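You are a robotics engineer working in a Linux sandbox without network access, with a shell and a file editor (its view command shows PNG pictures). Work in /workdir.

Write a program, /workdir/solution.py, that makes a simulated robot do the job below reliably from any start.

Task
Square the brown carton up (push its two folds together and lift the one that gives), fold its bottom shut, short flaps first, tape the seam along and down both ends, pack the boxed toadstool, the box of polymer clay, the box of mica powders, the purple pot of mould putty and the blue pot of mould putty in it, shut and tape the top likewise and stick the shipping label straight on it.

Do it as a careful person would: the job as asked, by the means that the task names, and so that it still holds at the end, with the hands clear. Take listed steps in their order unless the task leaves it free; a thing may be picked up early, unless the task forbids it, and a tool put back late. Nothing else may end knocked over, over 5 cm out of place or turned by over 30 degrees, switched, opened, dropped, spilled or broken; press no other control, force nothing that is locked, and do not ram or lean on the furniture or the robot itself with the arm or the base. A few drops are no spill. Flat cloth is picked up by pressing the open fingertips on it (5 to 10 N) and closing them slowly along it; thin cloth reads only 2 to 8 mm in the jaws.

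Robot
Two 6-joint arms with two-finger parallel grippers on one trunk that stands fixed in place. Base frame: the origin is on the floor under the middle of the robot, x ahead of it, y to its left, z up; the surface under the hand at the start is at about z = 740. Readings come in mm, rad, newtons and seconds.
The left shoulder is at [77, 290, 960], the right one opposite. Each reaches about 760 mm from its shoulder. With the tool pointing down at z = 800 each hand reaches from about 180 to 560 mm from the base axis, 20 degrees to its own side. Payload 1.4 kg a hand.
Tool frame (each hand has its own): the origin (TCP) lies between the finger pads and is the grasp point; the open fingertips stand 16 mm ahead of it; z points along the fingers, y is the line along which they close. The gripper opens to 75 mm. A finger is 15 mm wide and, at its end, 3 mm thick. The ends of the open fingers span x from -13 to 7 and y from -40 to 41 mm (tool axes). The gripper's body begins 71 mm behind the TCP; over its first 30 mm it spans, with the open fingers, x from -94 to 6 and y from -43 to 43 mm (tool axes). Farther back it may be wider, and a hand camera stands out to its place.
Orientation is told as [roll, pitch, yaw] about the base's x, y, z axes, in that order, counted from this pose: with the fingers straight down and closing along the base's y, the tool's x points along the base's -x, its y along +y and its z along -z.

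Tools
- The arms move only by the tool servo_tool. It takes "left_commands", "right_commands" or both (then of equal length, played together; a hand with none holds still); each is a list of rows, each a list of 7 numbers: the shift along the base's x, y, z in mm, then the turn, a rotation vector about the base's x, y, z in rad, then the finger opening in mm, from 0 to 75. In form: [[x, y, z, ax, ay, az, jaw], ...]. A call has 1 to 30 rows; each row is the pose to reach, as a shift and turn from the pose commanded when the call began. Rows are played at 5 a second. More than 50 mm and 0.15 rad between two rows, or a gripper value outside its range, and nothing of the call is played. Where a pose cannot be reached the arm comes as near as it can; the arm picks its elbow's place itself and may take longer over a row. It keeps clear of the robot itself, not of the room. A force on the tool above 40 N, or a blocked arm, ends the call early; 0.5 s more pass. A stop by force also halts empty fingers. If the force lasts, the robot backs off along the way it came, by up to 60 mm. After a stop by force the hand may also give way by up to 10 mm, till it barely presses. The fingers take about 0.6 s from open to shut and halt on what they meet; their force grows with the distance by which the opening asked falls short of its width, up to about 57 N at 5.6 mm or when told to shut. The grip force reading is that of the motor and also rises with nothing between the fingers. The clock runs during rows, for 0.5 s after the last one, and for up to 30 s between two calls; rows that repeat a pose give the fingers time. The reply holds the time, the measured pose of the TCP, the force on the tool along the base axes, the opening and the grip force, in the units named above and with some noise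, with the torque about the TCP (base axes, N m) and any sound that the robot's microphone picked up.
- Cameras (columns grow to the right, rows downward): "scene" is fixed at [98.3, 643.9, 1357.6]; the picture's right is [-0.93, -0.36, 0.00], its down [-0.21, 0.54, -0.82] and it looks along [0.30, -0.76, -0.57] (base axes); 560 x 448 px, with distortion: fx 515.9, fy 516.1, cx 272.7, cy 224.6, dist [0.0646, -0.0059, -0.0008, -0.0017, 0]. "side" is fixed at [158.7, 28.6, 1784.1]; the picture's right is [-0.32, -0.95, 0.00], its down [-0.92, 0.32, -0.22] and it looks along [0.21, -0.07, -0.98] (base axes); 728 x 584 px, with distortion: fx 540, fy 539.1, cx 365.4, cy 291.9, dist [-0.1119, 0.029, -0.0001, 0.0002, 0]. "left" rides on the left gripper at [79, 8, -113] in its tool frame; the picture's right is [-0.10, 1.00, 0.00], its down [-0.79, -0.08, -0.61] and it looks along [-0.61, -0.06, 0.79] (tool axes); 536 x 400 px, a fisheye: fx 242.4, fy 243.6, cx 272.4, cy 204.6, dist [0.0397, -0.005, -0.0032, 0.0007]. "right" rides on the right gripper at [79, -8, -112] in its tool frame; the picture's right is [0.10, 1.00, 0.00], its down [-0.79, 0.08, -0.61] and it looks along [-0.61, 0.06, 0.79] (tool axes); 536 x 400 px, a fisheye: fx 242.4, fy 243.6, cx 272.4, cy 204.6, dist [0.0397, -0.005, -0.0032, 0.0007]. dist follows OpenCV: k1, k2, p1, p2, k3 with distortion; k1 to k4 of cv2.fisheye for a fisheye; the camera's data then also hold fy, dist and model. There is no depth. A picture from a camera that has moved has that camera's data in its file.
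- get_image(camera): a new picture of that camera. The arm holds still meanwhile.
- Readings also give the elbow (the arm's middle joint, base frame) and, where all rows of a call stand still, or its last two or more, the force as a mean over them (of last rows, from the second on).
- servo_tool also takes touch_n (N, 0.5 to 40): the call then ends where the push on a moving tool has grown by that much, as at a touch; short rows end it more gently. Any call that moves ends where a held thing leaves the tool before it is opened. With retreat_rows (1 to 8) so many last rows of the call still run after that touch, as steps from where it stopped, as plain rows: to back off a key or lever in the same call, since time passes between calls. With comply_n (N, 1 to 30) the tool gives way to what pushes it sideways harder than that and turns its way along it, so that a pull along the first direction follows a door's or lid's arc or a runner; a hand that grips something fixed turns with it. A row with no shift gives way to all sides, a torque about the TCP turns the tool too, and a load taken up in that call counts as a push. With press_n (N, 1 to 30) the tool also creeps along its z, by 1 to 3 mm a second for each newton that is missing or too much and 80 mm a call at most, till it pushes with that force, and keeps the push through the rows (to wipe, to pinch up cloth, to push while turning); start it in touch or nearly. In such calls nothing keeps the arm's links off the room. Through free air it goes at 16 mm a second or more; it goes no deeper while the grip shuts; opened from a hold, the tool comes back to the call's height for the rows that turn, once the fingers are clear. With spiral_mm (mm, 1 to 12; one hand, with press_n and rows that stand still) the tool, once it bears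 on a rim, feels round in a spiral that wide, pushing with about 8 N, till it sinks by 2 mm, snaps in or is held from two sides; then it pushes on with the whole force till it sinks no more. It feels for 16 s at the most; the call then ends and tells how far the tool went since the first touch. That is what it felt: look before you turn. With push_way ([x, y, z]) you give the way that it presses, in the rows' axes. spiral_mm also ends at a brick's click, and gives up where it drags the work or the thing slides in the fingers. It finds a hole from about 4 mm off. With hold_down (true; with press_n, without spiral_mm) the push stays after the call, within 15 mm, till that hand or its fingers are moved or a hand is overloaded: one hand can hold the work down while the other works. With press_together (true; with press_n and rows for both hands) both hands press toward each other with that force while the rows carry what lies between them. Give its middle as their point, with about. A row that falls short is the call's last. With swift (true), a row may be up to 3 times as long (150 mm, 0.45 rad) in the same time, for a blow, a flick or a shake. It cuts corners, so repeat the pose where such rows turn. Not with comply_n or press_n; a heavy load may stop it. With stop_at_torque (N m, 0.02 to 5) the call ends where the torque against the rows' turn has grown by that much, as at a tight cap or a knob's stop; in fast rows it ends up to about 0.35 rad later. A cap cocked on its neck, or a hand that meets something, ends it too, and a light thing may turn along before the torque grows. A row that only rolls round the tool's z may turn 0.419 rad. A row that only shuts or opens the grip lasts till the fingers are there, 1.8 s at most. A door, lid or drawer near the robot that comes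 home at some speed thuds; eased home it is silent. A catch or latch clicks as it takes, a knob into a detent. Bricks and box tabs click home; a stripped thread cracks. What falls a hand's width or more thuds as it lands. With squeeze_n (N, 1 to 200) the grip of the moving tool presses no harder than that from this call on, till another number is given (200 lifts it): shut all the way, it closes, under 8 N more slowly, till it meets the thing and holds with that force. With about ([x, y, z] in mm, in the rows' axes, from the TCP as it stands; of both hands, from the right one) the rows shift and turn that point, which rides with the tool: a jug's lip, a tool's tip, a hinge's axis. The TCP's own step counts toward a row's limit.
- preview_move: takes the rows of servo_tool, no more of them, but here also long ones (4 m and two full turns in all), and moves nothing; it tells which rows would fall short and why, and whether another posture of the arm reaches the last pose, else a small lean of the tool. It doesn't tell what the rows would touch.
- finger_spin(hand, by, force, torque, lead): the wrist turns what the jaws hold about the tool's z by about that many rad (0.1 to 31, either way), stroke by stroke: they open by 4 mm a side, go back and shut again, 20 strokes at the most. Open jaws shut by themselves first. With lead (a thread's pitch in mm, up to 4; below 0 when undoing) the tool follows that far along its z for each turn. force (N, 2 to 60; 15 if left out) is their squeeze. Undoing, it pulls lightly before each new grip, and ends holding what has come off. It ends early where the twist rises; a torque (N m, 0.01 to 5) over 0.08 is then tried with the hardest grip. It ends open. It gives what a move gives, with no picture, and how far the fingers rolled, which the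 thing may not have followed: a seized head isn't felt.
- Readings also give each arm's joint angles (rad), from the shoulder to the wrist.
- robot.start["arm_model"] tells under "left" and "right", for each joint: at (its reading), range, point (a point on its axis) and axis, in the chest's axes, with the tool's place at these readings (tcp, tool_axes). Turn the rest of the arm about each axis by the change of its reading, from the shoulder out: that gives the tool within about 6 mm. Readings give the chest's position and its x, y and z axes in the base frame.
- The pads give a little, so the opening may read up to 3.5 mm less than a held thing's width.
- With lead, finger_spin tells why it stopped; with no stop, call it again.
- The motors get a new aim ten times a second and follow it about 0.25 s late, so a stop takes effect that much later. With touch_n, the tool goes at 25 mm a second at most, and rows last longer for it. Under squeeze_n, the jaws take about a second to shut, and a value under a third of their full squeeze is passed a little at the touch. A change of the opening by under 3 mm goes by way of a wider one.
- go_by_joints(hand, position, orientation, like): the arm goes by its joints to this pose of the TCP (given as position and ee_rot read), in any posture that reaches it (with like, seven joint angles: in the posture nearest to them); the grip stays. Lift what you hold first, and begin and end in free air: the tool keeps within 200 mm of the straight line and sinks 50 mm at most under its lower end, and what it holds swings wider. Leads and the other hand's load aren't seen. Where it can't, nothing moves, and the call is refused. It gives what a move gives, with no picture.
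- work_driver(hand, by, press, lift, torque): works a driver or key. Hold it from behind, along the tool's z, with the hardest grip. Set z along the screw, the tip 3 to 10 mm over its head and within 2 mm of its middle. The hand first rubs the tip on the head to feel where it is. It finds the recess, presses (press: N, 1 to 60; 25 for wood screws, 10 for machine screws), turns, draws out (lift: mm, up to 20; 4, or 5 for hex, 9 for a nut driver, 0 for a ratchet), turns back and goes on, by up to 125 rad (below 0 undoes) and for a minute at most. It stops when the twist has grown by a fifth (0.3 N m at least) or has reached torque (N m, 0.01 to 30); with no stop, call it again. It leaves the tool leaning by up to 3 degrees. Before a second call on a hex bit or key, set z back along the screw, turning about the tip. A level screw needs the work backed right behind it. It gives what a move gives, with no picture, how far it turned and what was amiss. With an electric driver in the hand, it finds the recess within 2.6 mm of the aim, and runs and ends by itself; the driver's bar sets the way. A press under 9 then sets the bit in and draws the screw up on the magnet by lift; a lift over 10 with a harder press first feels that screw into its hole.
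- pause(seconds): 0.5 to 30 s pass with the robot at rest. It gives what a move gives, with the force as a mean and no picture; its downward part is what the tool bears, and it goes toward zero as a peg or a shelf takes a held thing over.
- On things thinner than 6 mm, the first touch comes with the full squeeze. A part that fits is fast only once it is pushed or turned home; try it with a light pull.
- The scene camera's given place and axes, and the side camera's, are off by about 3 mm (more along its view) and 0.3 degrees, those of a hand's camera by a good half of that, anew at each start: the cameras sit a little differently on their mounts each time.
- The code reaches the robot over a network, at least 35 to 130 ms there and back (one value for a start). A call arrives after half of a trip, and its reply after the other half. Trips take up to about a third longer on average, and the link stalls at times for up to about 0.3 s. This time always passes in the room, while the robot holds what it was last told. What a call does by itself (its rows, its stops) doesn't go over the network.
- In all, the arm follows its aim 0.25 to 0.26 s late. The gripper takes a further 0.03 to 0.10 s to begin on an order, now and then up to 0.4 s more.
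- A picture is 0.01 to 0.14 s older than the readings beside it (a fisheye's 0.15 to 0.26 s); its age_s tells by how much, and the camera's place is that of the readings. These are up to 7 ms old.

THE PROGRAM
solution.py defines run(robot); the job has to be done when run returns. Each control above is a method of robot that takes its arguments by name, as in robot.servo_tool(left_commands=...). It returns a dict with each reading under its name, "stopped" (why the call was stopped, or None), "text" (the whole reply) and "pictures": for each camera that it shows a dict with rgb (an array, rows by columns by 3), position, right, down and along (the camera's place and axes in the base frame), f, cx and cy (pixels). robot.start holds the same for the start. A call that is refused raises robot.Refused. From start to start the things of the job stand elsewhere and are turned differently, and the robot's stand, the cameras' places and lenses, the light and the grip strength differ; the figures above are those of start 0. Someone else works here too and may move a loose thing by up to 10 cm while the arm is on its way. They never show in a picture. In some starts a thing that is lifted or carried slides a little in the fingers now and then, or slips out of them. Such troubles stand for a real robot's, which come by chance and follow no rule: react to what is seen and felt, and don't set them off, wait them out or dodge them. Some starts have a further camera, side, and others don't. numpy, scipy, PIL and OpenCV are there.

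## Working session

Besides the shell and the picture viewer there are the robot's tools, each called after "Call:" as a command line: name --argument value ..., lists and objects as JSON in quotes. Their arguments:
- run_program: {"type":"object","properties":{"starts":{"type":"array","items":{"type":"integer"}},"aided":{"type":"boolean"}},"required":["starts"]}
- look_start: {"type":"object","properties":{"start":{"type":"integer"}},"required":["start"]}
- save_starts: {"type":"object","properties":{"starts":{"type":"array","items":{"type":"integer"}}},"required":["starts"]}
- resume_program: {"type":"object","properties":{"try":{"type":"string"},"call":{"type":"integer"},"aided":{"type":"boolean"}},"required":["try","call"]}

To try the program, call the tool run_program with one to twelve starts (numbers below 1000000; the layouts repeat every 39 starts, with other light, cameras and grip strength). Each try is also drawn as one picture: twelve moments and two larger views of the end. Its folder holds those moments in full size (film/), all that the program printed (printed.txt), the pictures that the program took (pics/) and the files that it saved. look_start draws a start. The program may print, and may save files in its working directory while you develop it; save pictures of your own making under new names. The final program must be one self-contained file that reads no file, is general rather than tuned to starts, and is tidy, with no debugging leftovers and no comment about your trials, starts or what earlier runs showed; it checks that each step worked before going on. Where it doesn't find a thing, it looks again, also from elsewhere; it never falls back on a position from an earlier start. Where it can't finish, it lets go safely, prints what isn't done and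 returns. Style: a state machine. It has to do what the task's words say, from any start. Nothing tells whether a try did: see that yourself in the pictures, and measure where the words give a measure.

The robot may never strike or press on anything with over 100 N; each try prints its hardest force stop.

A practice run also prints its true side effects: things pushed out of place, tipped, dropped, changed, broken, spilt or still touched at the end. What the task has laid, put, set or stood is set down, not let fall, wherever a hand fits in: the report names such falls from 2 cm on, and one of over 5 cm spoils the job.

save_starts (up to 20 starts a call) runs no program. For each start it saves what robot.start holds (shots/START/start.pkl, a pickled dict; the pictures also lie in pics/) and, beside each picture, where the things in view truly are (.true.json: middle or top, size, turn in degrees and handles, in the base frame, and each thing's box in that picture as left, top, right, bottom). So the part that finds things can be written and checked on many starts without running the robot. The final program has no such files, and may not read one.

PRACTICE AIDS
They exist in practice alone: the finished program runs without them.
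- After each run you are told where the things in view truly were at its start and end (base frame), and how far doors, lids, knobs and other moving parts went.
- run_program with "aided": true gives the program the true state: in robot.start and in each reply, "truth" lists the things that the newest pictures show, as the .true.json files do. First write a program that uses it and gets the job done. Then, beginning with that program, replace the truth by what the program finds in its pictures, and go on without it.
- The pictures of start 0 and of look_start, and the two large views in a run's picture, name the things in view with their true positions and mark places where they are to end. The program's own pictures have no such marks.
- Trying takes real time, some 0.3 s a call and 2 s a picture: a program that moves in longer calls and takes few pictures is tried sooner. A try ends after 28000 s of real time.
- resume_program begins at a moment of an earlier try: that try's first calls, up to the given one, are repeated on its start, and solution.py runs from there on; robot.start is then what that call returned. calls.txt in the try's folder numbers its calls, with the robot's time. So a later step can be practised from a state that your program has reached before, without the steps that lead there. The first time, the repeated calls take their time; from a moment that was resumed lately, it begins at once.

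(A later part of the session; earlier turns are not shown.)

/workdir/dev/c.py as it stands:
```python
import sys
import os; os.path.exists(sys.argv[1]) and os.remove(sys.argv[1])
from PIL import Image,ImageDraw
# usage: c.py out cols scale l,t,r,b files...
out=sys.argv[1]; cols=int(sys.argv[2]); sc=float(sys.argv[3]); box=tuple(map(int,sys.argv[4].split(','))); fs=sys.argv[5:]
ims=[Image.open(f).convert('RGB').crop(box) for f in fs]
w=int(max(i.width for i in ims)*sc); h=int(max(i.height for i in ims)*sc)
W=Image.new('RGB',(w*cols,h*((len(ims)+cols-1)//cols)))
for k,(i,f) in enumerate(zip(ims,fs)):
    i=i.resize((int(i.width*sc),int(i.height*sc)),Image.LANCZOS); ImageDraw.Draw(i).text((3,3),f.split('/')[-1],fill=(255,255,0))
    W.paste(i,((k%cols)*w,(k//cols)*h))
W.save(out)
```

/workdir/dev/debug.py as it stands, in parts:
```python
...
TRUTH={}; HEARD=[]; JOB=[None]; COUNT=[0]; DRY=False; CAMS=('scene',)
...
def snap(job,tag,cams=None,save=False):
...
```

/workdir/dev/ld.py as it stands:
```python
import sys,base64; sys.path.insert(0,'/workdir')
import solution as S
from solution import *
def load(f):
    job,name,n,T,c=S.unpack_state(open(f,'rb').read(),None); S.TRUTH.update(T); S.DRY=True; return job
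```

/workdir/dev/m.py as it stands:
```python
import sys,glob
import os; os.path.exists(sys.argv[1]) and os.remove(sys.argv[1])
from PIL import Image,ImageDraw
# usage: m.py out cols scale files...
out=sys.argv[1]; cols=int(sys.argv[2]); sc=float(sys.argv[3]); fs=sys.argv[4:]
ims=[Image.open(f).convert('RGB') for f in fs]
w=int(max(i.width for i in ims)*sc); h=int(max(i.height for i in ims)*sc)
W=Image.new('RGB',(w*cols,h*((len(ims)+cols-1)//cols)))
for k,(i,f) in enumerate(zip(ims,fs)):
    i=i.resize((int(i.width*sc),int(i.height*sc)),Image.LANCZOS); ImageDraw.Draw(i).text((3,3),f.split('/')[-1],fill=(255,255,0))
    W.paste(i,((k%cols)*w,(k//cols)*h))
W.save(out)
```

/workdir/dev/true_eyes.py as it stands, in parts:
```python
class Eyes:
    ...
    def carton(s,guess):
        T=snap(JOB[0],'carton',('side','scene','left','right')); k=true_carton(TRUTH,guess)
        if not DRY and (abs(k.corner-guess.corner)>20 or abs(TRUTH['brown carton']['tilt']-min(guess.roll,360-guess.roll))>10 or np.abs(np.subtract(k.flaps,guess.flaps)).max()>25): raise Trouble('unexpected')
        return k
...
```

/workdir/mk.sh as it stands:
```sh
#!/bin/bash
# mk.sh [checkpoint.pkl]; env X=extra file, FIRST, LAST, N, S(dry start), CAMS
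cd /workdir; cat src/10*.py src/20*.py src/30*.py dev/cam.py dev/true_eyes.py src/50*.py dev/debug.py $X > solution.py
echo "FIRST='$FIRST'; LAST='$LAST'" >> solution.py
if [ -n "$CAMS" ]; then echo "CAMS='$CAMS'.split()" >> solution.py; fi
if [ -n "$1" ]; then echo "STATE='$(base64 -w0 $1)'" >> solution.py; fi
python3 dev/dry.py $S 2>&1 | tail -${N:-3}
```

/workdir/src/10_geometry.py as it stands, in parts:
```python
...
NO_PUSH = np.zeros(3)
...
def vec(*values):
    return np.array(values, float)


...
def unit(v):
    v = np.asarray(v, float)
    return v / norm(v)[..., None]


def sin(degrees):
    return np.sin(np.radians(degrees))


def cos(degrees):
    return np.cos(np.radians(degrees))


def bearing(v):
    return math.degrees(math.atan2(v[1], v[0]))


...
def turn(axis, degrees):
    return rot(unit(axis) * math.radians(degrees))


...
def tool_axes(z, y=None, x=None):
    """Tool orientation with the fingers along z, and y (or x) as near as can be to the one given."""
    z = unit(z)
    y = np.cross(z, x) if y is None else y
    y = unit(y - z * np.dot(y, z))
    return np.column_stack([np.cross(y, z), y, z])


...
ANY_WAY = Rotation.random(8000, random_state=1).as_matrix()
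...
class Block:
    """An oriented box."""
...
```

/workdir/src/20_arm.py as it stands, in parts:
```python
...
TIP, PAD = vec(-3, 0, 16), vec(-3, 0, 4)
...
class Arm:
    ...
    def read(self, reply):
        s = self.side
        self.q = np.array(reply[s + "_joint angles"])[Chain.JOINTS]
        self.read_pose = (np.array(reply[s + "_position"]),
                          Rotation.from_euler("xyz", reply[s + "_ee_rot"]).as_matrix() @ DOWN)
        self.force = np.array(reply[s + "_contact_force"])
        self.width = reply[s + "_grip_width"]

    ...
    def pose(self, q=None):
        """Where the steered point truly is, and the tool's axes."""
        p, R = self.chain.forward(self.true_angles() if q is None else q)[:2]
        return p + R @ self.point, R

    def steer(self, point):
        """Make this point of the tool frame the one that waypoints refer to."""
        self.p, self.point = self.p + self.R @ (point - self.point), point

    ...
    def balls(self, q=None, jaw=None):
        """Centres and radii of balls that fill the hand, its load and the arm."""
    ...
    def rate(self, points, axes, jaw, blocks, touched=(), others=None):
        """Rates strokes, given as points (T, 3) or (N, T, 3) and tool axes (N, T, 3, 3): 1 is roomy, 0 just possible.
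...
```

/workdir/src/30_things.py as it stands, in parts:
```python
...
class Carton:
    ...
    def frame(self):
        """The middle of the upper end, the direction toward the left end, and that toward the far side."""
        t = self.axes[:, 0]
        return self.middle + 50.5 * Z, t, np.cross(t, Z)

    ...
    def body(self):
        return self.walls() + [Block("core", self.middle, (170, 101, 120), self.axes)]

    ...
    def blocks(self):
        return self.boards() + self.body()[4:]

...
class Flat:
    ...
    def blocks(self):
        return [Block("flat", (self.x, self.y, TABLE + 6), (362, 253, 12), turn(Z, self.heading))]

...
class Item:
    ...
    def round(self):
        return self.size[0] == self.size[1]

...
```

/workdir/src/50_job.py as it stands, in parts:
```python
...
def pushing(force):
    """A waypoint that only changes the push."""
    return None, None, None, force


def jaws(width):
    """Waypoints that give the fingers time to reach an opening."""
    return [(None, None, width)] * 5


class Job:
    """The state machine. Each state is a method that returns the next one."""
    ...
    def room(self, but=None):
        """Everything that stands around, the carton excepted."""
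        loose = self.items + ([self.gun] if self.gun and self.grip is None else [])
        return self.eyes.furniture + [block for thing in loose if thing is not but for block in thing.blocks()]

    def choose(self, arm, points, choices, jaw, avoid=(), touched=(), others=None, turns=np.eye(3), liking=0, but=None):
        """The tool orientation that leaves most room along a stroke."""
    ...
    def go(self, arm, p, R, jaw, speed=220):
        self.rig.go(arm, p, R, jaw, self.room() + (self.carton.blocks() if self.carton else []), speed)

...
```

Call:
resume_program --try "052_start1" --call 379 --aided true

```text
start 1: the program ran to its end; ended at 835 s after 22 calls; force stops 0; side effects: none; picture: runs/054_start1/film.png
truly, at the start (base frame, mm): brown carton middle [505.0, 35.0, 742.0], turned -90.0 degrees; boxed toadstool middle [611.0, 346.0, 761.0], turned 155.0 degrees; brown carton inside top [460.0, 35.0, 818.0], turned -90.0 degrees; box of polymer clay middle [553.0, 222.0, 757.0], turned -32.0 degrees; box of mica powders middle [638.0, 186.0, 756.0], turned -100.0 degrees; pot of mould putty middle [460.0, 227.0, 761.0], turned 107.0 degrees; pot of mould putty middle [417.0, 336.0, 761.0], turned 16.0 degrees; shipping label middle [675.0, -285.0, 815.0], turned -90.0 degrees; brown carton left bottom flap middle [420.0, 65.0, 748.0], turned to 0.0 degrees (shut 90.0, open 0.0); red tape gun middle [469.0, -378.0, 769.0], turned 6.0 degrees; brown carton front bottom flap middle [416.0, 35.0, 742.0], turned to 0.0 degrees (shut 90.0, open 0.0); brown carton left wall middle [505.0, 65.0, 748.0], turned to 2.0 degrees (shut 90.0, open 0.0); brown carton left top flap middle [590.0, 65.0, 748.0], turned to 0.0 degrees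 (shut 90.0, open 0.0); brown carton right bottom flap middle [420.0, -145.0, 744.0], turned to -0.0 degrees (shut 90.0, open 0.0); brown carton front top flap middle [594.0, 35.0, 742.0], turned to 0.0 degrees (shut 90.0, open 0.0); brown carton back bottom flap middle [416.0, -115.0, 751.0], turned to 0.0 degrees (shut 90.0, open 0.0)
truly, at the end (base frame, mm): brown carton middle [498.0, -31.0, 792.0], turned -42.0 degrees; shipping label middle [676.0, -285.0, 815.0], turned -90.0 degrees; brown carton right top flap middle [496.0, -133.0, 839.0], turned to 90.0 degrees (shut 90.0, open 0.0); brown carton right wall middle [524.0, -160.0, 792.0], turned to 90.7 degrees (shut 90.0, open 0.0); red tape gun middle [479.0, -427.0, 769.0], turned 48.0 degrees; label feeder middle [701.0, -285.0, 777.0], turned -90.0 degrees; brown carton back top flap middle [418.0, -115.0, 843.0], turned to 90.1 degrees (shut 90.0, open 0.0); brown carton front top flap middle [472.0, -60.0, 843.0], turned to 90.3 degrees (shut 90.0, open 0.0); brown carton back wall middle [392.0, -144.0, 792.0], turned to 89.3 degrees (shut 90.0, open 0.0); brown carton back bottom flap middle [418.0, -115.0, 742.0], turned to 90.0 degrees (shut 90.0, open 0.0); brown carton left top flap middle [394.0, -42.0, 839.0], turned to 90.0 degrees (shut 90.0, open 0.0); brown carton left wall middle [366.0, -16.0, 792.0], turned to 90.7 degrees (shut 90.0, open 0.0); short wall middle [595.0, -675.0, 785.0], turned -90.0 degrees; short wall middle [637.0, -675.0, 785.0], turned -90.0 degrees; long wall middle [679.0, -675.0, 785.0], turned -90.0 degrees; wall rack middle [658.0, -675.0, 750.0], turned -90.0 degrees
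truly, parts that move: brown carton left bottom flap turns from 90 (shut) to 0 (open) degrees: 0 at the start, 0 to 0 on the way, 0 at the end; brown carton front bottom flap turns from 90 (shut) to 0 (open) degrees: 0 at the start, 0 to 0 on the way, 0 at the end; brown carton left wall turns from 90 (shut) to 0 (open) degrees: 2 at the start, 2 to 90.7 on the way, 90.7 at the end; brown carton left top flap turns from 90 (shut) to 0 (open) degrees: 0 at the start, 0 to 90 on the way, 90 at the end; brown carton right bottom flap turns from 90 (shut) to 0 (open) degrees: -0 at the start, -0 to 89.7 on the way, 89.7 at the end; brown carton front top flap turns from 90 (shut) to 0 (open) degrees: 0 at the start, 0 to 90.3 on the way, 90.3 at the end; brown carton back bottom flap turns from 90 (shut) to 0 (open) degrees: 0 at the start, 0 to 90 on the way, 90 at the end; brown carton back top flap turns from 90 (shut) to 0 (open) degrees: 90.1 at the start, 90.1 to 90.1 on the way, 90.1 at the end
  tight trial 1250 right 0.29
58 before bb=90 bt=90 ft=90 lt=90 lw=91 rt=90 (497,-36,792|136,90) l(1,2,0)w75 r(6,-10,22)w30 
59 at bt=90 ft=90 lt=90 lw=91 rt=90 (497,-33,792|137,90) l(1,2,0)w75 r(-11,-1,10)w29 
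60 shut bt=90 ft=90 lt=90 lw=91 rb=90 rt=90 (498,-31,792|138,90) l(1,2,0)w75 r(1,0,5)w0 
{'centre': [676.0, -285.0, 815.0], 'size': [76.0, 114.0, 0.0], 'yaw': -90.0, 'tilt': 0, 'foot_top_z': [815.0, 816.0]} [ 626.9 -285.1  819.6] [-4.   0.1  2.4]
61 up10 bt=90 ft=90 lt=90 lw=91 rb=90 rt=90 (498,-31,792|138,90) l(1,2,0)w75 r(-1,0,-3)w0 
{'centre': [676.0, -285.0, 815.0], 'size': [76.0, 114.0, 0.0], 'yaw': -90.0, 'tilt': 0, 'foot_top_z': [815.0, 816.0]} [ 624.7 -285.1  821.9] [ 3.6  0.2 -5.5]
62 up30 bt=90 ft=90 lt=90 lw=91 rt=90 (498,-31,792|138,90) l(1,2,0)w75 r(0,0,-4)w0 
{'centre': [676.0, -285.0, 815.0], 'size': [76.0, 114.0, 0.0], 'yaw': -90.0, 'tilt': 0, 'foot_top_z': [815.0, 816.0]} [ 625.7 -284.9  841.2] [ 3.8  0.1 -3.2]
63 up70 bb=90 bt=90 ft=90 lt=90 lw=91 rt=90 (498,-31,792|138,90) l(1,2,0)w75 r(-1,1,-2)w0 
{'centre': [676.0, -285.0, 815.0], 'size': [76.0, 114.0, 0.0], 'yaw': -90.0, 'tilt': 0, 'foot_top_z': [815.0, 816.0]} [ 605.5 -283.8  883.1] [ 2.2  0.2 -3.1]
64 up120 bb=90 bt=90 ft=90 lt=90 lw=91 rt=90 (498,-31,792|138,90) l(1,2,0)w75 r(-1,0,-3)w0 
{'centre': [676.0, -285.0, 815.0], 'size': [76.0, 114.0, 0.0], 'yaw': -90.0, 'tilt': 0, 'foot_top_z': [815.0, 816.0]} [ 564.8 -284.8  932.1] [ 4.  -0.6 -2.8]
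CK 401 None
```

```bash
cd /workdir/runs/054_start1; python3 ../../dev/m.py /tmp/m.png 3 0.8 s*before_right.png s*at_right.png s*shut_right.png s*up30_right.png s*up70_right.png s*up120_right.png s*up30_scene.png s*up70_scene.png s*up120_scene.png
```

```text
(no output)
```

View /tmp/m.png

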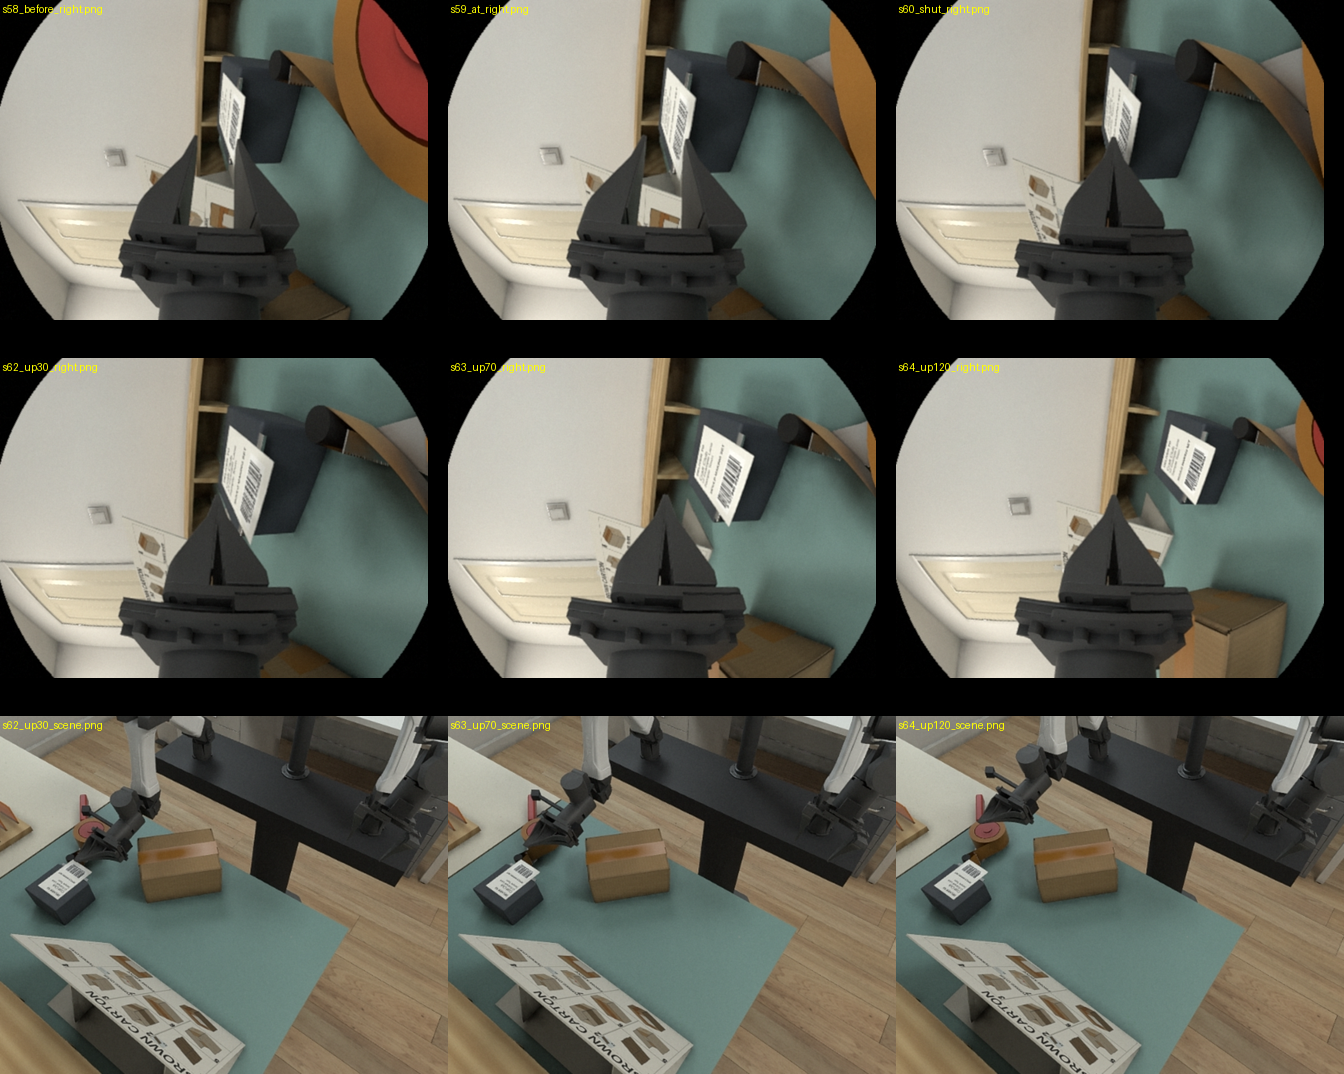

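```bash
cd /workdir/runs/054_start1; python3 ../../dev/c.py /tmp/m.png 3 2.6 200,50,380,250 s59_at_right.png s60_shut_right.png s61_up10_right.png; ls pics | head -40; cat pics/$(ls pics | grep true | head -1) | python3 -c "
import json,sys
for t in json.load(sys.stdin)['things']:
    if 'label' in t['name']: print(t)"
```

```text
441_right.json
441_right.png
444_right.json
444_right.png
445_scene.json
445_scene.png
447_right.json
447_right.png
449_right.json
449_right.png
450_scene.json
450_scene.png
452_right.json
452_right.png
453_scene.json
453_scene.png
455_right.json
455_right.png
456_scene.json
456_scene.png
458_right.json
458_right.png
459_scene.json
459_scene.png
461_right.json
461_right.png
462_scene.json
462_scene.png
463_side.json
463_side.pngcat: pics/: Is a directory
Traceback (most recent call last):
  File "<string>", line 3, in <module>
    for t in json.load(sys.stdin)['things']:
             ~~~~~~~~~^^^^^^^^^^^
json.decoder.JSONDecodeError: Expecting value: line 1 column 1 (char 0)
```

View /tmp/m.png

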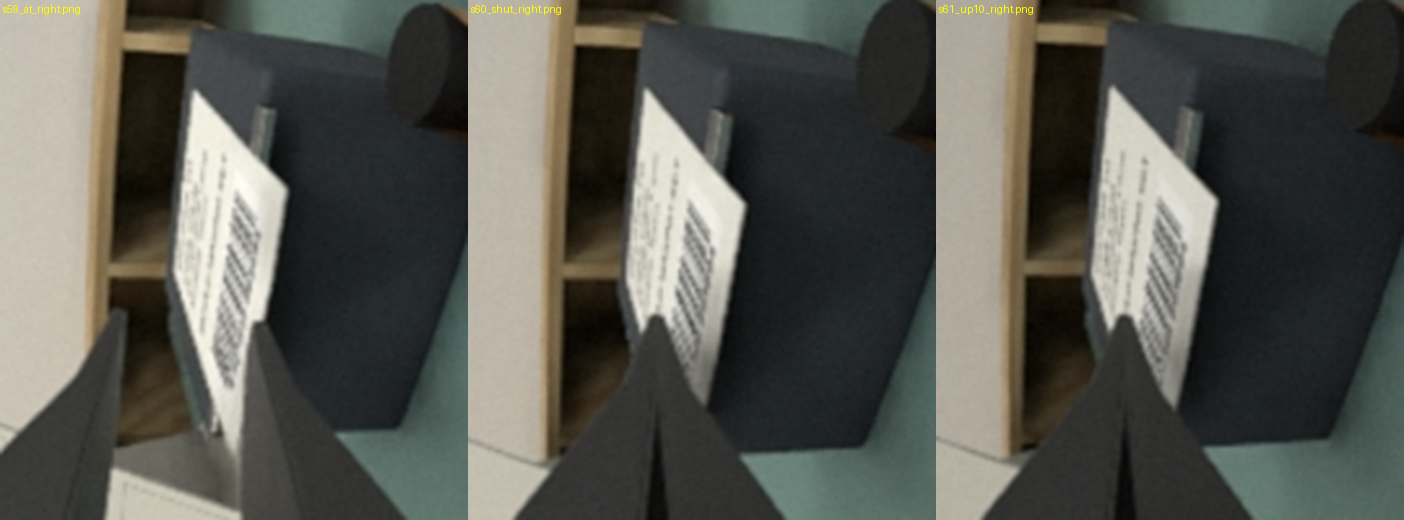

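```bash
cd /workdir; python3 - <<'E'
exec(open('/workdir/dev/ld.py').read())
job=load('runs/054_start1/ck_401.pkl'); print(S.TRUTH['label feeder'])
E
cat > dev/x.py <<'E'
def lab(self,tag,cams=('right','scene')):
    s=snap(self,tag,cams); print({k:v for k,v in s.get('shipping label',{}).items() if k not in('box','name','size')},self.right.pose()[0],self.right.force)
def trial(self):
    arm,move=self.right,self.rig.move
    self.eyes.furniture[3]=Block('printer',(701,-285,777),(110,120,74))
    c=vec(675,-285,815); u=X; w=Y
    arm.steer(TIP)
    G=[(yaw,pitch,k) for yaw in range(-75,76,15) for pitch in (5,12,20,28) for k in (1,-1)]
    ch=np.array([tool_axes(turn(Z,yaw)@u*cos(pitch)-Z*sin(pitch),y=k*Z) for yaw,pitch,k in G])
    pts=np.array([c-(36+6*abs(sin(yaw)))*u-14*sin(yaw)*w for yaw,_,_ in G])
    back=unit(ch[:,:,2]*vec(1,1,0))
    sc=arm.rate(np.stack([pts-45*back,pts,pts+40*Z],1),ch[:,None],50,self.room()+self.carton.blocks())
    for i in np.argsort(-sc)[:6]: print(G[i],sc[i])
    i=(sc-np.array(G)[:,1]/100).argmax(); R,end=ch[i],pts[i]
    self.go(arm,end-45*back[i],R,50)
    snap(self,'before',('right',))
    move({arm:[(end,),()]},speed=40)
    snap(self,'at',('right',))
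    move({arm:jaws(0)},speed=40)
    lab(self,'shut')
    move({arm:[(end+10*Z,)]},speed=20); lab(self,'up10')
    move({arm:[(end+30*Z,)]},speed=20); lab(self,'up30')
    move({arm:[(end+70*Z-20*u,)]},speed=20); lab(self,'up70')
    move({arm:[(end+120*Z-40*u,)]},speed=40); lab(self,'up120',('right','scene','side'))
Job.trial=trial
E
X=dev/x.py FIRST=trial N=30 CAMS=scene ./mk.sh runs/052_start1/ck_379.pkl | grep -v '^{}'
```

```text
{'name': 'label feeder', 'centre': [701.0, -285.0, 777.0], 'size': [120.0, 118.0, 75.0], 'yaw': -90.0, 'tilt': 0, 'foot_top_z': [740.0, 815.0]}
(15, 28, -1) 1.0078215706281517
(15, 20, -1) 0.78842620137776
(-15, 28, 1) 0.6410524711294807
(0, 28, 1) 0.3486647397202544
(15, 28, 1) 0.3355431278159115
(15, 12, -1) 0.2284695623069246
time 17.0 cpu 0.3907163143157959
```

```bash
cd /workdir; sed -i 's/(36+6\*abs/(42+3*abs/; s/(110,120,74)/(118,120,74)/' dev/x.py; X=dev/x.py FIRST=trial N=30 CAMS=scene ./mk.sh runs/052_start1/ck_379.pkl | grep -v '^{}'
```

```text
(15, 28, -1) 1.0009793841130528
(15, 20, -1) 0.678874094069091
(-15, 28, 1) 0.6444141647764456
(0, 28, 1) 0.3355431278159115
(15, 28, 1) 0.3355431278159115
(15, 12, -1) 0.22779132163752003
time 17.2 cpu 0.5574202537536621
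```

Call:
resume_program --try "052_start1" --call 379 --aided true

```text
start 1: the program ran to its end; ended at 837 s after 21 calls; force stops 0; side effects: pk label is still touched; picture: runs/055_start1/film.png
truly, at the start (base frame, mm): brown carton middle [505.0, 35.0, 742.0], turned -90.0 degrees; boxed toadstool middle [611.0, 346.0, 761.0], turned 155.0 degrees; brown carton inside top [460.0, 35.0, 818.0], turned -90.0 degrees; box of polymer clay middle [553.0, 222.0, 757.0], turned -32.0 degrees; box of mica powders middle [638.0, 186.0, 756.0], turned -100.0 degrees; pot of mould putty middle [460.0, 227.0, 761.0], turned 107.0 degrees; pot of mould putty middle [417.0, 336.0, 761.0], turned 16.0 degrees; shipping label middle [675.0, -285.0, 815.0], turned -90.0 degrees; brown carton left bottom flap middle [420.0, 65.0, 748.0], turned to 0.0 degrees (shut 90.0, open 0.0); red tape gun middle [469.0, -378.0, 769.0], turned 6.0 degrees; brown carton front bottom flap middle [416.0, 35.0, 742.0], turned to 0.0 degrees (shut 90.0, open 0.0); brown carton left wall middle [505.0, 65.0, 748.0], turned to 2.0 degrees (shut 90.0, open 0.0); brown carton left top flap middle [590.0, 65.0, 748.0], turned to 0.0 degrees (shut 90.0, open 0.0); brown carton right bottom flap middle [420.0, -145.0, 744.0], turned to -0.0 degrees (shut 90.0, open 0.0); brown carton front top flap middle [594.0, 35.0, 742.0], turned to 0.0 degrees (shut 90.0, open 0.0); brown carton back bottom flap middle [416.0, -115.0, 751.0], turned to 0.0 degrees (shut 90.0, open 0.0)
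truly, at the end (base frame, mm): brown carton middle [497.0, -36.0, 792.0], turned -44.0 degrees; shipping label middle [625.0, -286.0, 910.0], turned -87.0 degrees; brown carton right top flap middle [492.0, -138.0, 839.0], turned to 90.0 degrees (shut 90.0, open 0.0); brown carton right wall middle [519.0, -165.0, 792.0], turned to 90.7 degrees (shut 90.0, open 0.0); label feeder middle [701.0, -285.0, 777.0], turned -90.0 degrees; red tape gun middle [479.0, -427.0, 769.0], turned 48.0 degrees; brown carton back top flap middle [415.0, -117.0, 843.0], turned to 90.1 degrees (shut 90.0, open 0.0); brown carton front top flap middle [470.0, -64.0, 843.0], turned to 90.3 degrees (shut 90.0, open 0.0); brown carton back wall middle [388.0, -145.0, 792.0], turned to 89.3 degrees (shut 90.0, open 0.0); brown carton left top flap middle [393.0, -43.0, 839.0], turned to 90.0 degrees (shut 90.0, open 0.0); brown carton left wall middle [366.0, -16.0, 792.0], turned to 90.7 degrees (shut 90.0, open 0.0); short wall middle [595.0, -675.0, 785.0], turned -90.0 degrees; short wall middle [637.0, -675.0, 785.0], turned -90.0 degrees; long wall middle [679.0, -675.0, 785.0], turned -90.0 degrees; wall rack middle [658.0, -675.0, 750.0], turned -90.0 degrees; long wall middle [721.0, -675.0, 785.0], turned -90.0 degrees
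truly, parts that move: brown carton left bottom flap turns from 90 (shut) to 0 (open) degrees: 0 at the start, 0 to 0 on the way, 0 at the end; brown carton front bottom flap turns from 90 (shut) to 0 (open) degrees: 0 at the start, 0 to 0 on the way, 0 at the end; brown carton left wall turns from 90 (shut) to 0 (open) degrees: 2 at the start, 2 to 90.7 on the way, 90.7 at the end; brown carton left top flap turns from 90 (shut) to 0 (open) degrees: 0 at the start, 0 to 90 on the way, 90 at the end; brown carton right bottom flap turns from 90 (shut) to 0 (open) degrees: -0 at the start, -0 to -0 on the way, -0 at the end; brown carton front top flap turns from 90 (shut) to 0 (open) degrees: 0 at the start, 0 to 90.3 on the way, 90.3 at the end; brown carton back bottom flap turns from 90 (shut) to 0 (open) degrees: 0 at the start, 0 to 90 on the way, 90 at the end; brown carton back top flap turns from 90 (shut) to 0 (open) degrees: 90.1 at the start, 90.1 to 90.1 on the way, 90.1 at the end
(15, 28, -1) 1.0009793841130528
(15, 20, -1) 0.678874094069091
(-15, 28, 1) 0.6444141647764456
(0, 28, 1) 0.3355431278159115
(15, 28, 1) 0.3355431278159115
(15, 12, -1) 0.22779132163752003
58 before bb=90 bt=90 ft=90 lt=90 lw=91 rt=90 (497,-36,792|136,90) l(1,2,0)w75 r(-1,0,-2)w50 
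59 at bt=90 ft=90 lt=90 lw=91 rt=90 (497,-36,792|136,90) l(1,2,0)w75 r(0,0,2)w50 
60 shut bt=90 ft=90 lt=90 lw=91 rt=90 (497,-36,792|136,90) l(0,2,-1)w75 r(2,0,7)w0 
{'centre': [679.0, -283.0, 826.0], 'yaw': -87.0, 'tilt': 6, 'foot_top_z': [815.0, 837.0]} [ 634.2 -288.5  821.6] [-5.2  0.3  3.4]
61 up10 bt=90 ft=90 lt=90 lw=91 rt=90 (497,-36,792|136,90) l(0,2,0)w75 r(1,0,-1)w0 
{'centre': [677.0, -283.0, 827.0], 'yaw': -87.0, 'tilt': 7, 'foot_top_z': [815.0, 839.0]} [ 633.1 -288.5  824.2] [ 3.1  0.2 -1.1]
62 up30 bt=90 ft=90 lt=90 lw=91 rt=90 (497,-36,792|136,90) l(0,2,0)w75 r(1,1,-2)w0 
{'centre': [675.0, -284.0, 836.0], 'yaw': -87.0, 'tilt': 20, 'foot_top_z': [815.0, 857.0]} [ 632.9 -287.7  842.9] [ 2.4 -0.7 -1.7]
63 up70 bt=90 ft=90 lt=90 lw=91 rt=90 (497,-36,792|136,90) l(0,2,0)w75 r(0,1,-3)w0 
{'centre': [646.0, -286.0, 859.0], 'yaw': -87.0, 'tilt': 40, 'foot_top_z': [821.0, 897.0]} [ 612.  -287.2  882.2] [ 3.9 -0.9 -2.3]
64 up120 bt=90 ft=90 lt=90 lw=91 rt=90 (497,-36,792|136,90) l(0,2,0)w75 r(0,0,-2)w0 
{'centre': [625.0, -286.0, 910.0], 'yaw': -87.0, 'tilt': 40, 'foot_top_z': [872.0, 947.0]} [ 591.7 -288.2  933.5] [ 4.2 -0.5 -2.3]
CK 400 None
```

```bash
cd /workdir/runs/055_start1; python3 ../../dev/m.py /tmp/m.png 3 0.7 s*before_right.png s*at_right.png s*shut_right.png s*up30_right.png s*up70_right.png s*up120_right.png s*up30_scene.png s*up70_scene.png s*up120_scene.png
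```

```text
(no output)
```

View /tmp/m.png

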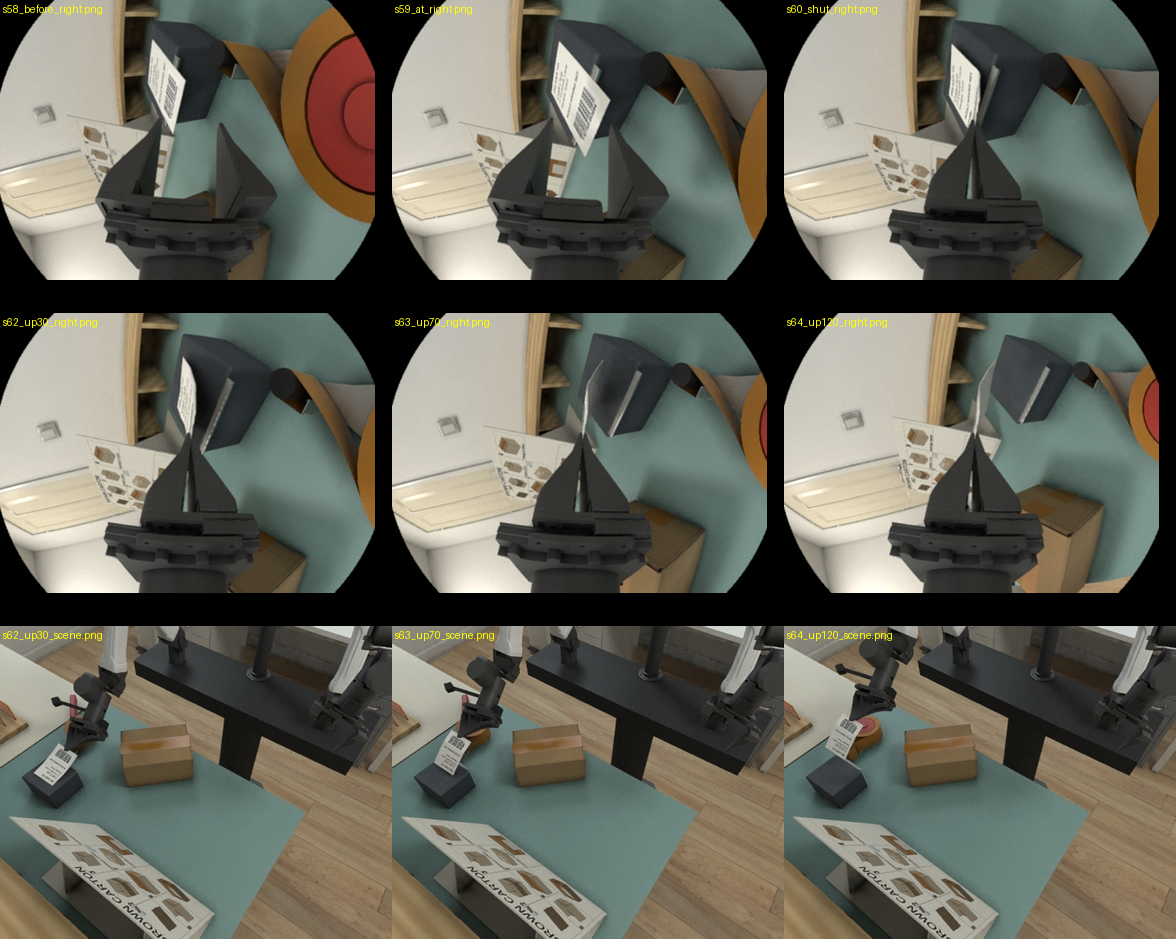

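```bash
cd /workdir; cat > dev/x.py <<'E'
def lab(self,tag,cams=('right','scene')):
    s=snap(self,tag,cams); print('    ',*[v for k,v in s.get('shipping label',{}).items() if k not in('box','name','size')],self.right.pose()[0])
def trial(self):
    arm,left,move=self.right,self.left,self.rig.move
    top,t,n=self.carton.frame(); top=top+2*Z
    grip=(turn(Y,28)).T@arm.R
    G=[(s,b) for s in (1,-1) for b in range(20,61,5)]
    ch=np.array([turn(Z,bearing(s*t))@turn(Y,b)@grip for s,b in G])
    pts=np.array([top-42*s*t+5*Z for s,b in G])
    sc=arm.rate(np.stack([pts+80*Z,pts],1),ch[:,None],10,self.room(),self.carton.body())
    print([(g,round(x,2)) for g,x in zip(G,sc.tolist())])
    i=(np.minimum(sc,.5)-np.array(G)[:,1]/100).argmax(); R,end=ch[i],pts[i]; u=G[i][0]*t
    move({arm:[(arm.p+40*Z,)]})
    self.go(arm,end+120*Z+30*u,R,0)
    lab(self,'above')
    move({arm:[(end+60*Z+22*u,),(end+40*Z+10*u,)]},speed=30); lab(self,'touch')
    move({arm:[(end+20*Z+3*u,),(end,)]},speed=30); lab(self,'down')
    left.steer(TIP); p=top+25*u
    RL=self.choose(left,[p,p+30*Z],ANY_WAY,0,(),self.carton.body(),arm.balls(),liking=-.5*ANY_WAY[:,2,2])
    self.go(left,p+30*Z,RL,0)
    move({left:[(p+2*Z,),pushing(-6*Z)]},speed=40); lab(self,'press')
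    move({arm:jaws(8)+[(end-30*u+8*Z,)]},speed=20); lab(self,'out')
    move({arm:[(end-60*u+40*Z,)]},speed=40); lab(self,'away')
    move({left:[pushing(NO_PUSH),(p+40*Z,)]},speed=40); lab(self,'free',('right','scene','left'))
Job.trial=trial
E
X=dev/x.py FIRST=trial N=30 CAMS=scene ./mk.sh runs/055_start1/ck_400.pkl | grep -v '^     '
```

```text
[((1, 20), -107.24), ((1, 25), -106.83), ((1, 30), -106.42), ((1, 35), -106.01), ((1, 40), -105.59), ((1, 45), -105.18), ((1, 50), -104.77), ((1, 55), -104.36), ((1, 60), -103.97), ((-1, 20), 0.02), ((-1, 25), 0.55), ((-1, 30), 1.01), ((-1, 35), 1.06), ((-1, 40), 1.11), ((-1, 45), 1.12), ((-1, 50), 1.11), ((-1, 55), 1.1), ((-1, 60), 1.1)]
  rated trial left 1.04 [ 0.  -0.4 -0.9] [-0.6 -0.7  0.3]
time 23.7 cpu 0.5810854434967041
```

Call:
resume_program --try "055_start1" --call 400 --aided true

```text
start 1: the program ran to its end; ended at 863 s after 24 calls; force stops 0; side effects: none; picture: runs/056_start1/film.png
truly, at the start (base frame, mm): brown carton middle [505.0, 35.0, 742.0], turned -90.0 degrees; boxed toadstool middle [611.0, 346.0, 761.0], turned 155.0 degrees; brown carton inside top [460.0, 35.0, 818.0], turned -90.0 degrees; box of polymer clay middle [553.0, 222.0, 757.0], turned -32.0 degrees; box of mica powders middle [638.0, 186.0, 756.0], turned -100.0 degrees; pot of mould putty middle [460.0, 227.0, 761.0], turned 107.0 degrees; pot of mould putty middle [417.0, 336.0, 761.0], turned 16.0 degrees; shipping label middle [675.0, -285.0, 815.0], turned -90.0 degrees; brown carton left bottom flap middle [420.0, 65.0, 748.0], turned to 0.0 degrees (shut 90.0, open 0.0); red tape gun middle [469.0, -378.0, 769.0], turned 6.0 degrees; brown carton front bottom flap middle [416.0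, 35.0, 742.0], turned to 0.0 degrees (shut 90.0, open 0.0); brown carton left wall middle [505.0, 65.0, 748.0], turned to 2.0 degrees (shut 90.0, open 0.0); brown carton left top flap middle [590.0, 65.0, 748.0], turned to 0.0 degrees (shut 90.0, open 0.0); brown carton right bottom flap middle [420.0, -145.0, 744.0], turned to -0.0 degrees (shut 90.0, open 0.0); brown carton front top flap middle [594.0, 35.0, 742.0], turned to 0.0 degrees (shut 90.0, open 0.0); brown carton back bottom flap middle [416.0, -115.0, 751.0], turned to 0.0 degrees (shut 90.0, open 0.0)
truly, at the end (base frame, mm): brown carton middle [497.0, -36.0, 792.0], turned -45.0 degrees; shipping label middle [443.0, -88.0, 845.0], turned -131.0 degrees; brown carton left top flap middle [393.0, -42.0, 839.0], turned to 89.9 degrees (shut 90.0, open 0.0); brown carton back top flap middle [415.0, -117.0, 843.0], turned to 90.2 degrees (shut 90.0, open 0.0); brown carton front top flap middle [470.0, -63.0, 843.0], turned to 90.2 degrees (shut 90.0, open 0.0); brown carton left wall middle [366.0, -15.0, 792.0], turned to 90.7 degrees (shut 90.0, open 0.0); brown carton right top flap middle [492.0, -138.0, 839.0], turned to 89.9 degrees (shut 90.0, open 0.0); brown carton back wall middle [388.0, -144.0, 792.0], turned to 89.3 degrees (shut 90.0, open 0.0); brown carton right wall middle [518.0, -165.0, 792.0], turned to 90.7 degrees (shut 90.0, open 0.0); red tape gun middle [479.0, -427.0, 769.0], turned 48.0 degrees; label feeder middle [701.0, -285.0, 777.0], turned -90.0 degrees; leaflet middle [824.0, 120.0, 873.0], turned -90.0 degrees
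truly, parts that move: brown carton left bottom flap turns from 90 (shut) to 0 (open) degrees: 0 at the start, 0 to 89.7 on the way, 89.7 at the end; brown carton front bottom flap turns from 90 (shut) to 0 (open) degrees: 0 at the start, 0 to 0 on the way, 0 at the end; brown carton left wall turns from 90 (shut) to 0 (open) degrees: 2 at the start, 2 to 90.7 on the way, 90.7 at the end; brown carton left top flap turns from 90 (shut) to 0 (open) degrees: 0 at the start, 0 to 90 on the way, 89.9 at the end; brown carton right bottom flap turns from 90 (shut) to 0 (open) degrees: -0 at the start, -0 to -0 on the way, -0 at the end; brown carton front top flap turns from 90 (shut) to 0 (open) degrees: 0 at the start, 0 to 90.3 on the way, 90.2 at the end; brown carton back bottom flap turns from 90 (shut) to 0 (open) degrees: 0 at the start, 0 to 0 on the way, 0 at the end; brown carton back top flap turns from 90 (shut) to 0 (open) degrees: 90.1 at the start, 90.1 to 90.2 on the way, 90.2 at the end
[((1, 20), -107.24), ((1, 25), -106.83), ((1, 30), -106.42), ((1, 35), -106.01), ((1, 40), -105.59), ((1, 45), -105.18), ((1, 50), -104.77), ((1, 55), -104.36), ((1, 60), -103.97), ((-1, 20), 0.02), ((-1, 25), 0.55), ((-1, 30), 1.01), ((-1, 35), 1.06), ((-1, 40), 1.11), ((-1, 45), 1.12), ((-1, 50), 1.11), ((-1, 55), 1.1), ((-1, 60), 1.1)]
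65 above bt=90 ft=90 lb=90 lt=90 lw=91 rt=90 (497,-36,792|136,90) l(0,2,0)w75 r(-1,2,-2)w0 
     [452.0, -103.0, 942.0] -130.0 39 [906.0, 978.0] [433.7 -79.8 967.7]
66 touch bt=90 ft=90 lb=90 lt=90 lw=91 rt=90 (497,-36,792|136,90) l(0,2,0)w75 r(0,1,0)w0 
     [445.0, -96.0, 872.0] -131.0 28 [845.0, 899.0] [420.  -67.2 889.8]
67 down bt=90 ft=90 lt=90 lw=91 rt=90 (497,-36,792|136,90) l(0,2,0)w75 r(2,2,5)w0 
     [444.0, -89.0, 854.0] -131.0 5 [844.0, 864.0] [414.5 -59.  855.3]
68 press bt=90 ft=90 lt=90 lw=91 rt=90 (497,-36,792|135,90) l(1,1,0)w0 r(2,3,5)w0 
     [444.0, -89.0, 853.0] -131.0 4 [844.0, 862.0] [414.6 -57.8 854.7]
69 out bt=90 ft=90 lt=90 lw=91 rt=90 (497,-36,792|135,90) l(-1,1,-2)w0 r(3,-4,-1)w8 right hand out of reachapproached as far as the arm can: row 13 (row 13: the arm would m
     [443.0, -88.0, 845.0] -131.0 0 [844.0, 846.0] [394.7 -44.1 857.3]
70 away bt=90 ft=90 lt=90 lw=91 rt=90 (497,-36,792|135,90) l(0,1,-2)w0 r(25,-25,-32)w8 right hand out of reachapproached as far as the arm can: row 1 (row 1: the arm would mee
     [443.0, -88.0, 845.0] -131.0 0 [844.0, 846.0] [394.8 -44.1 857.6]
71 free bt=90 ft=90 lt=90 lw=91 rt=90 (497,-36,792|135,90) l(-2,2,-10)w0 r(25,-24,-32)w8 
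     [443.0, -88.0, 845.0] -131.0 0 [845.0, 846.0] [394.6 -43.8 857.6]
CK 424 None
```

```bash
cd /workdir/runs/056_start1; python3 ../../dev/m.py /tmp/m.png 3 0.75 s*touch_right.png s*down_right.png s*press_right.png s*out_right.png s*away_right.png s*free_right.png s*free_left.png s*out_scene.png s*free_scene.png
```

```text
(no output)
```

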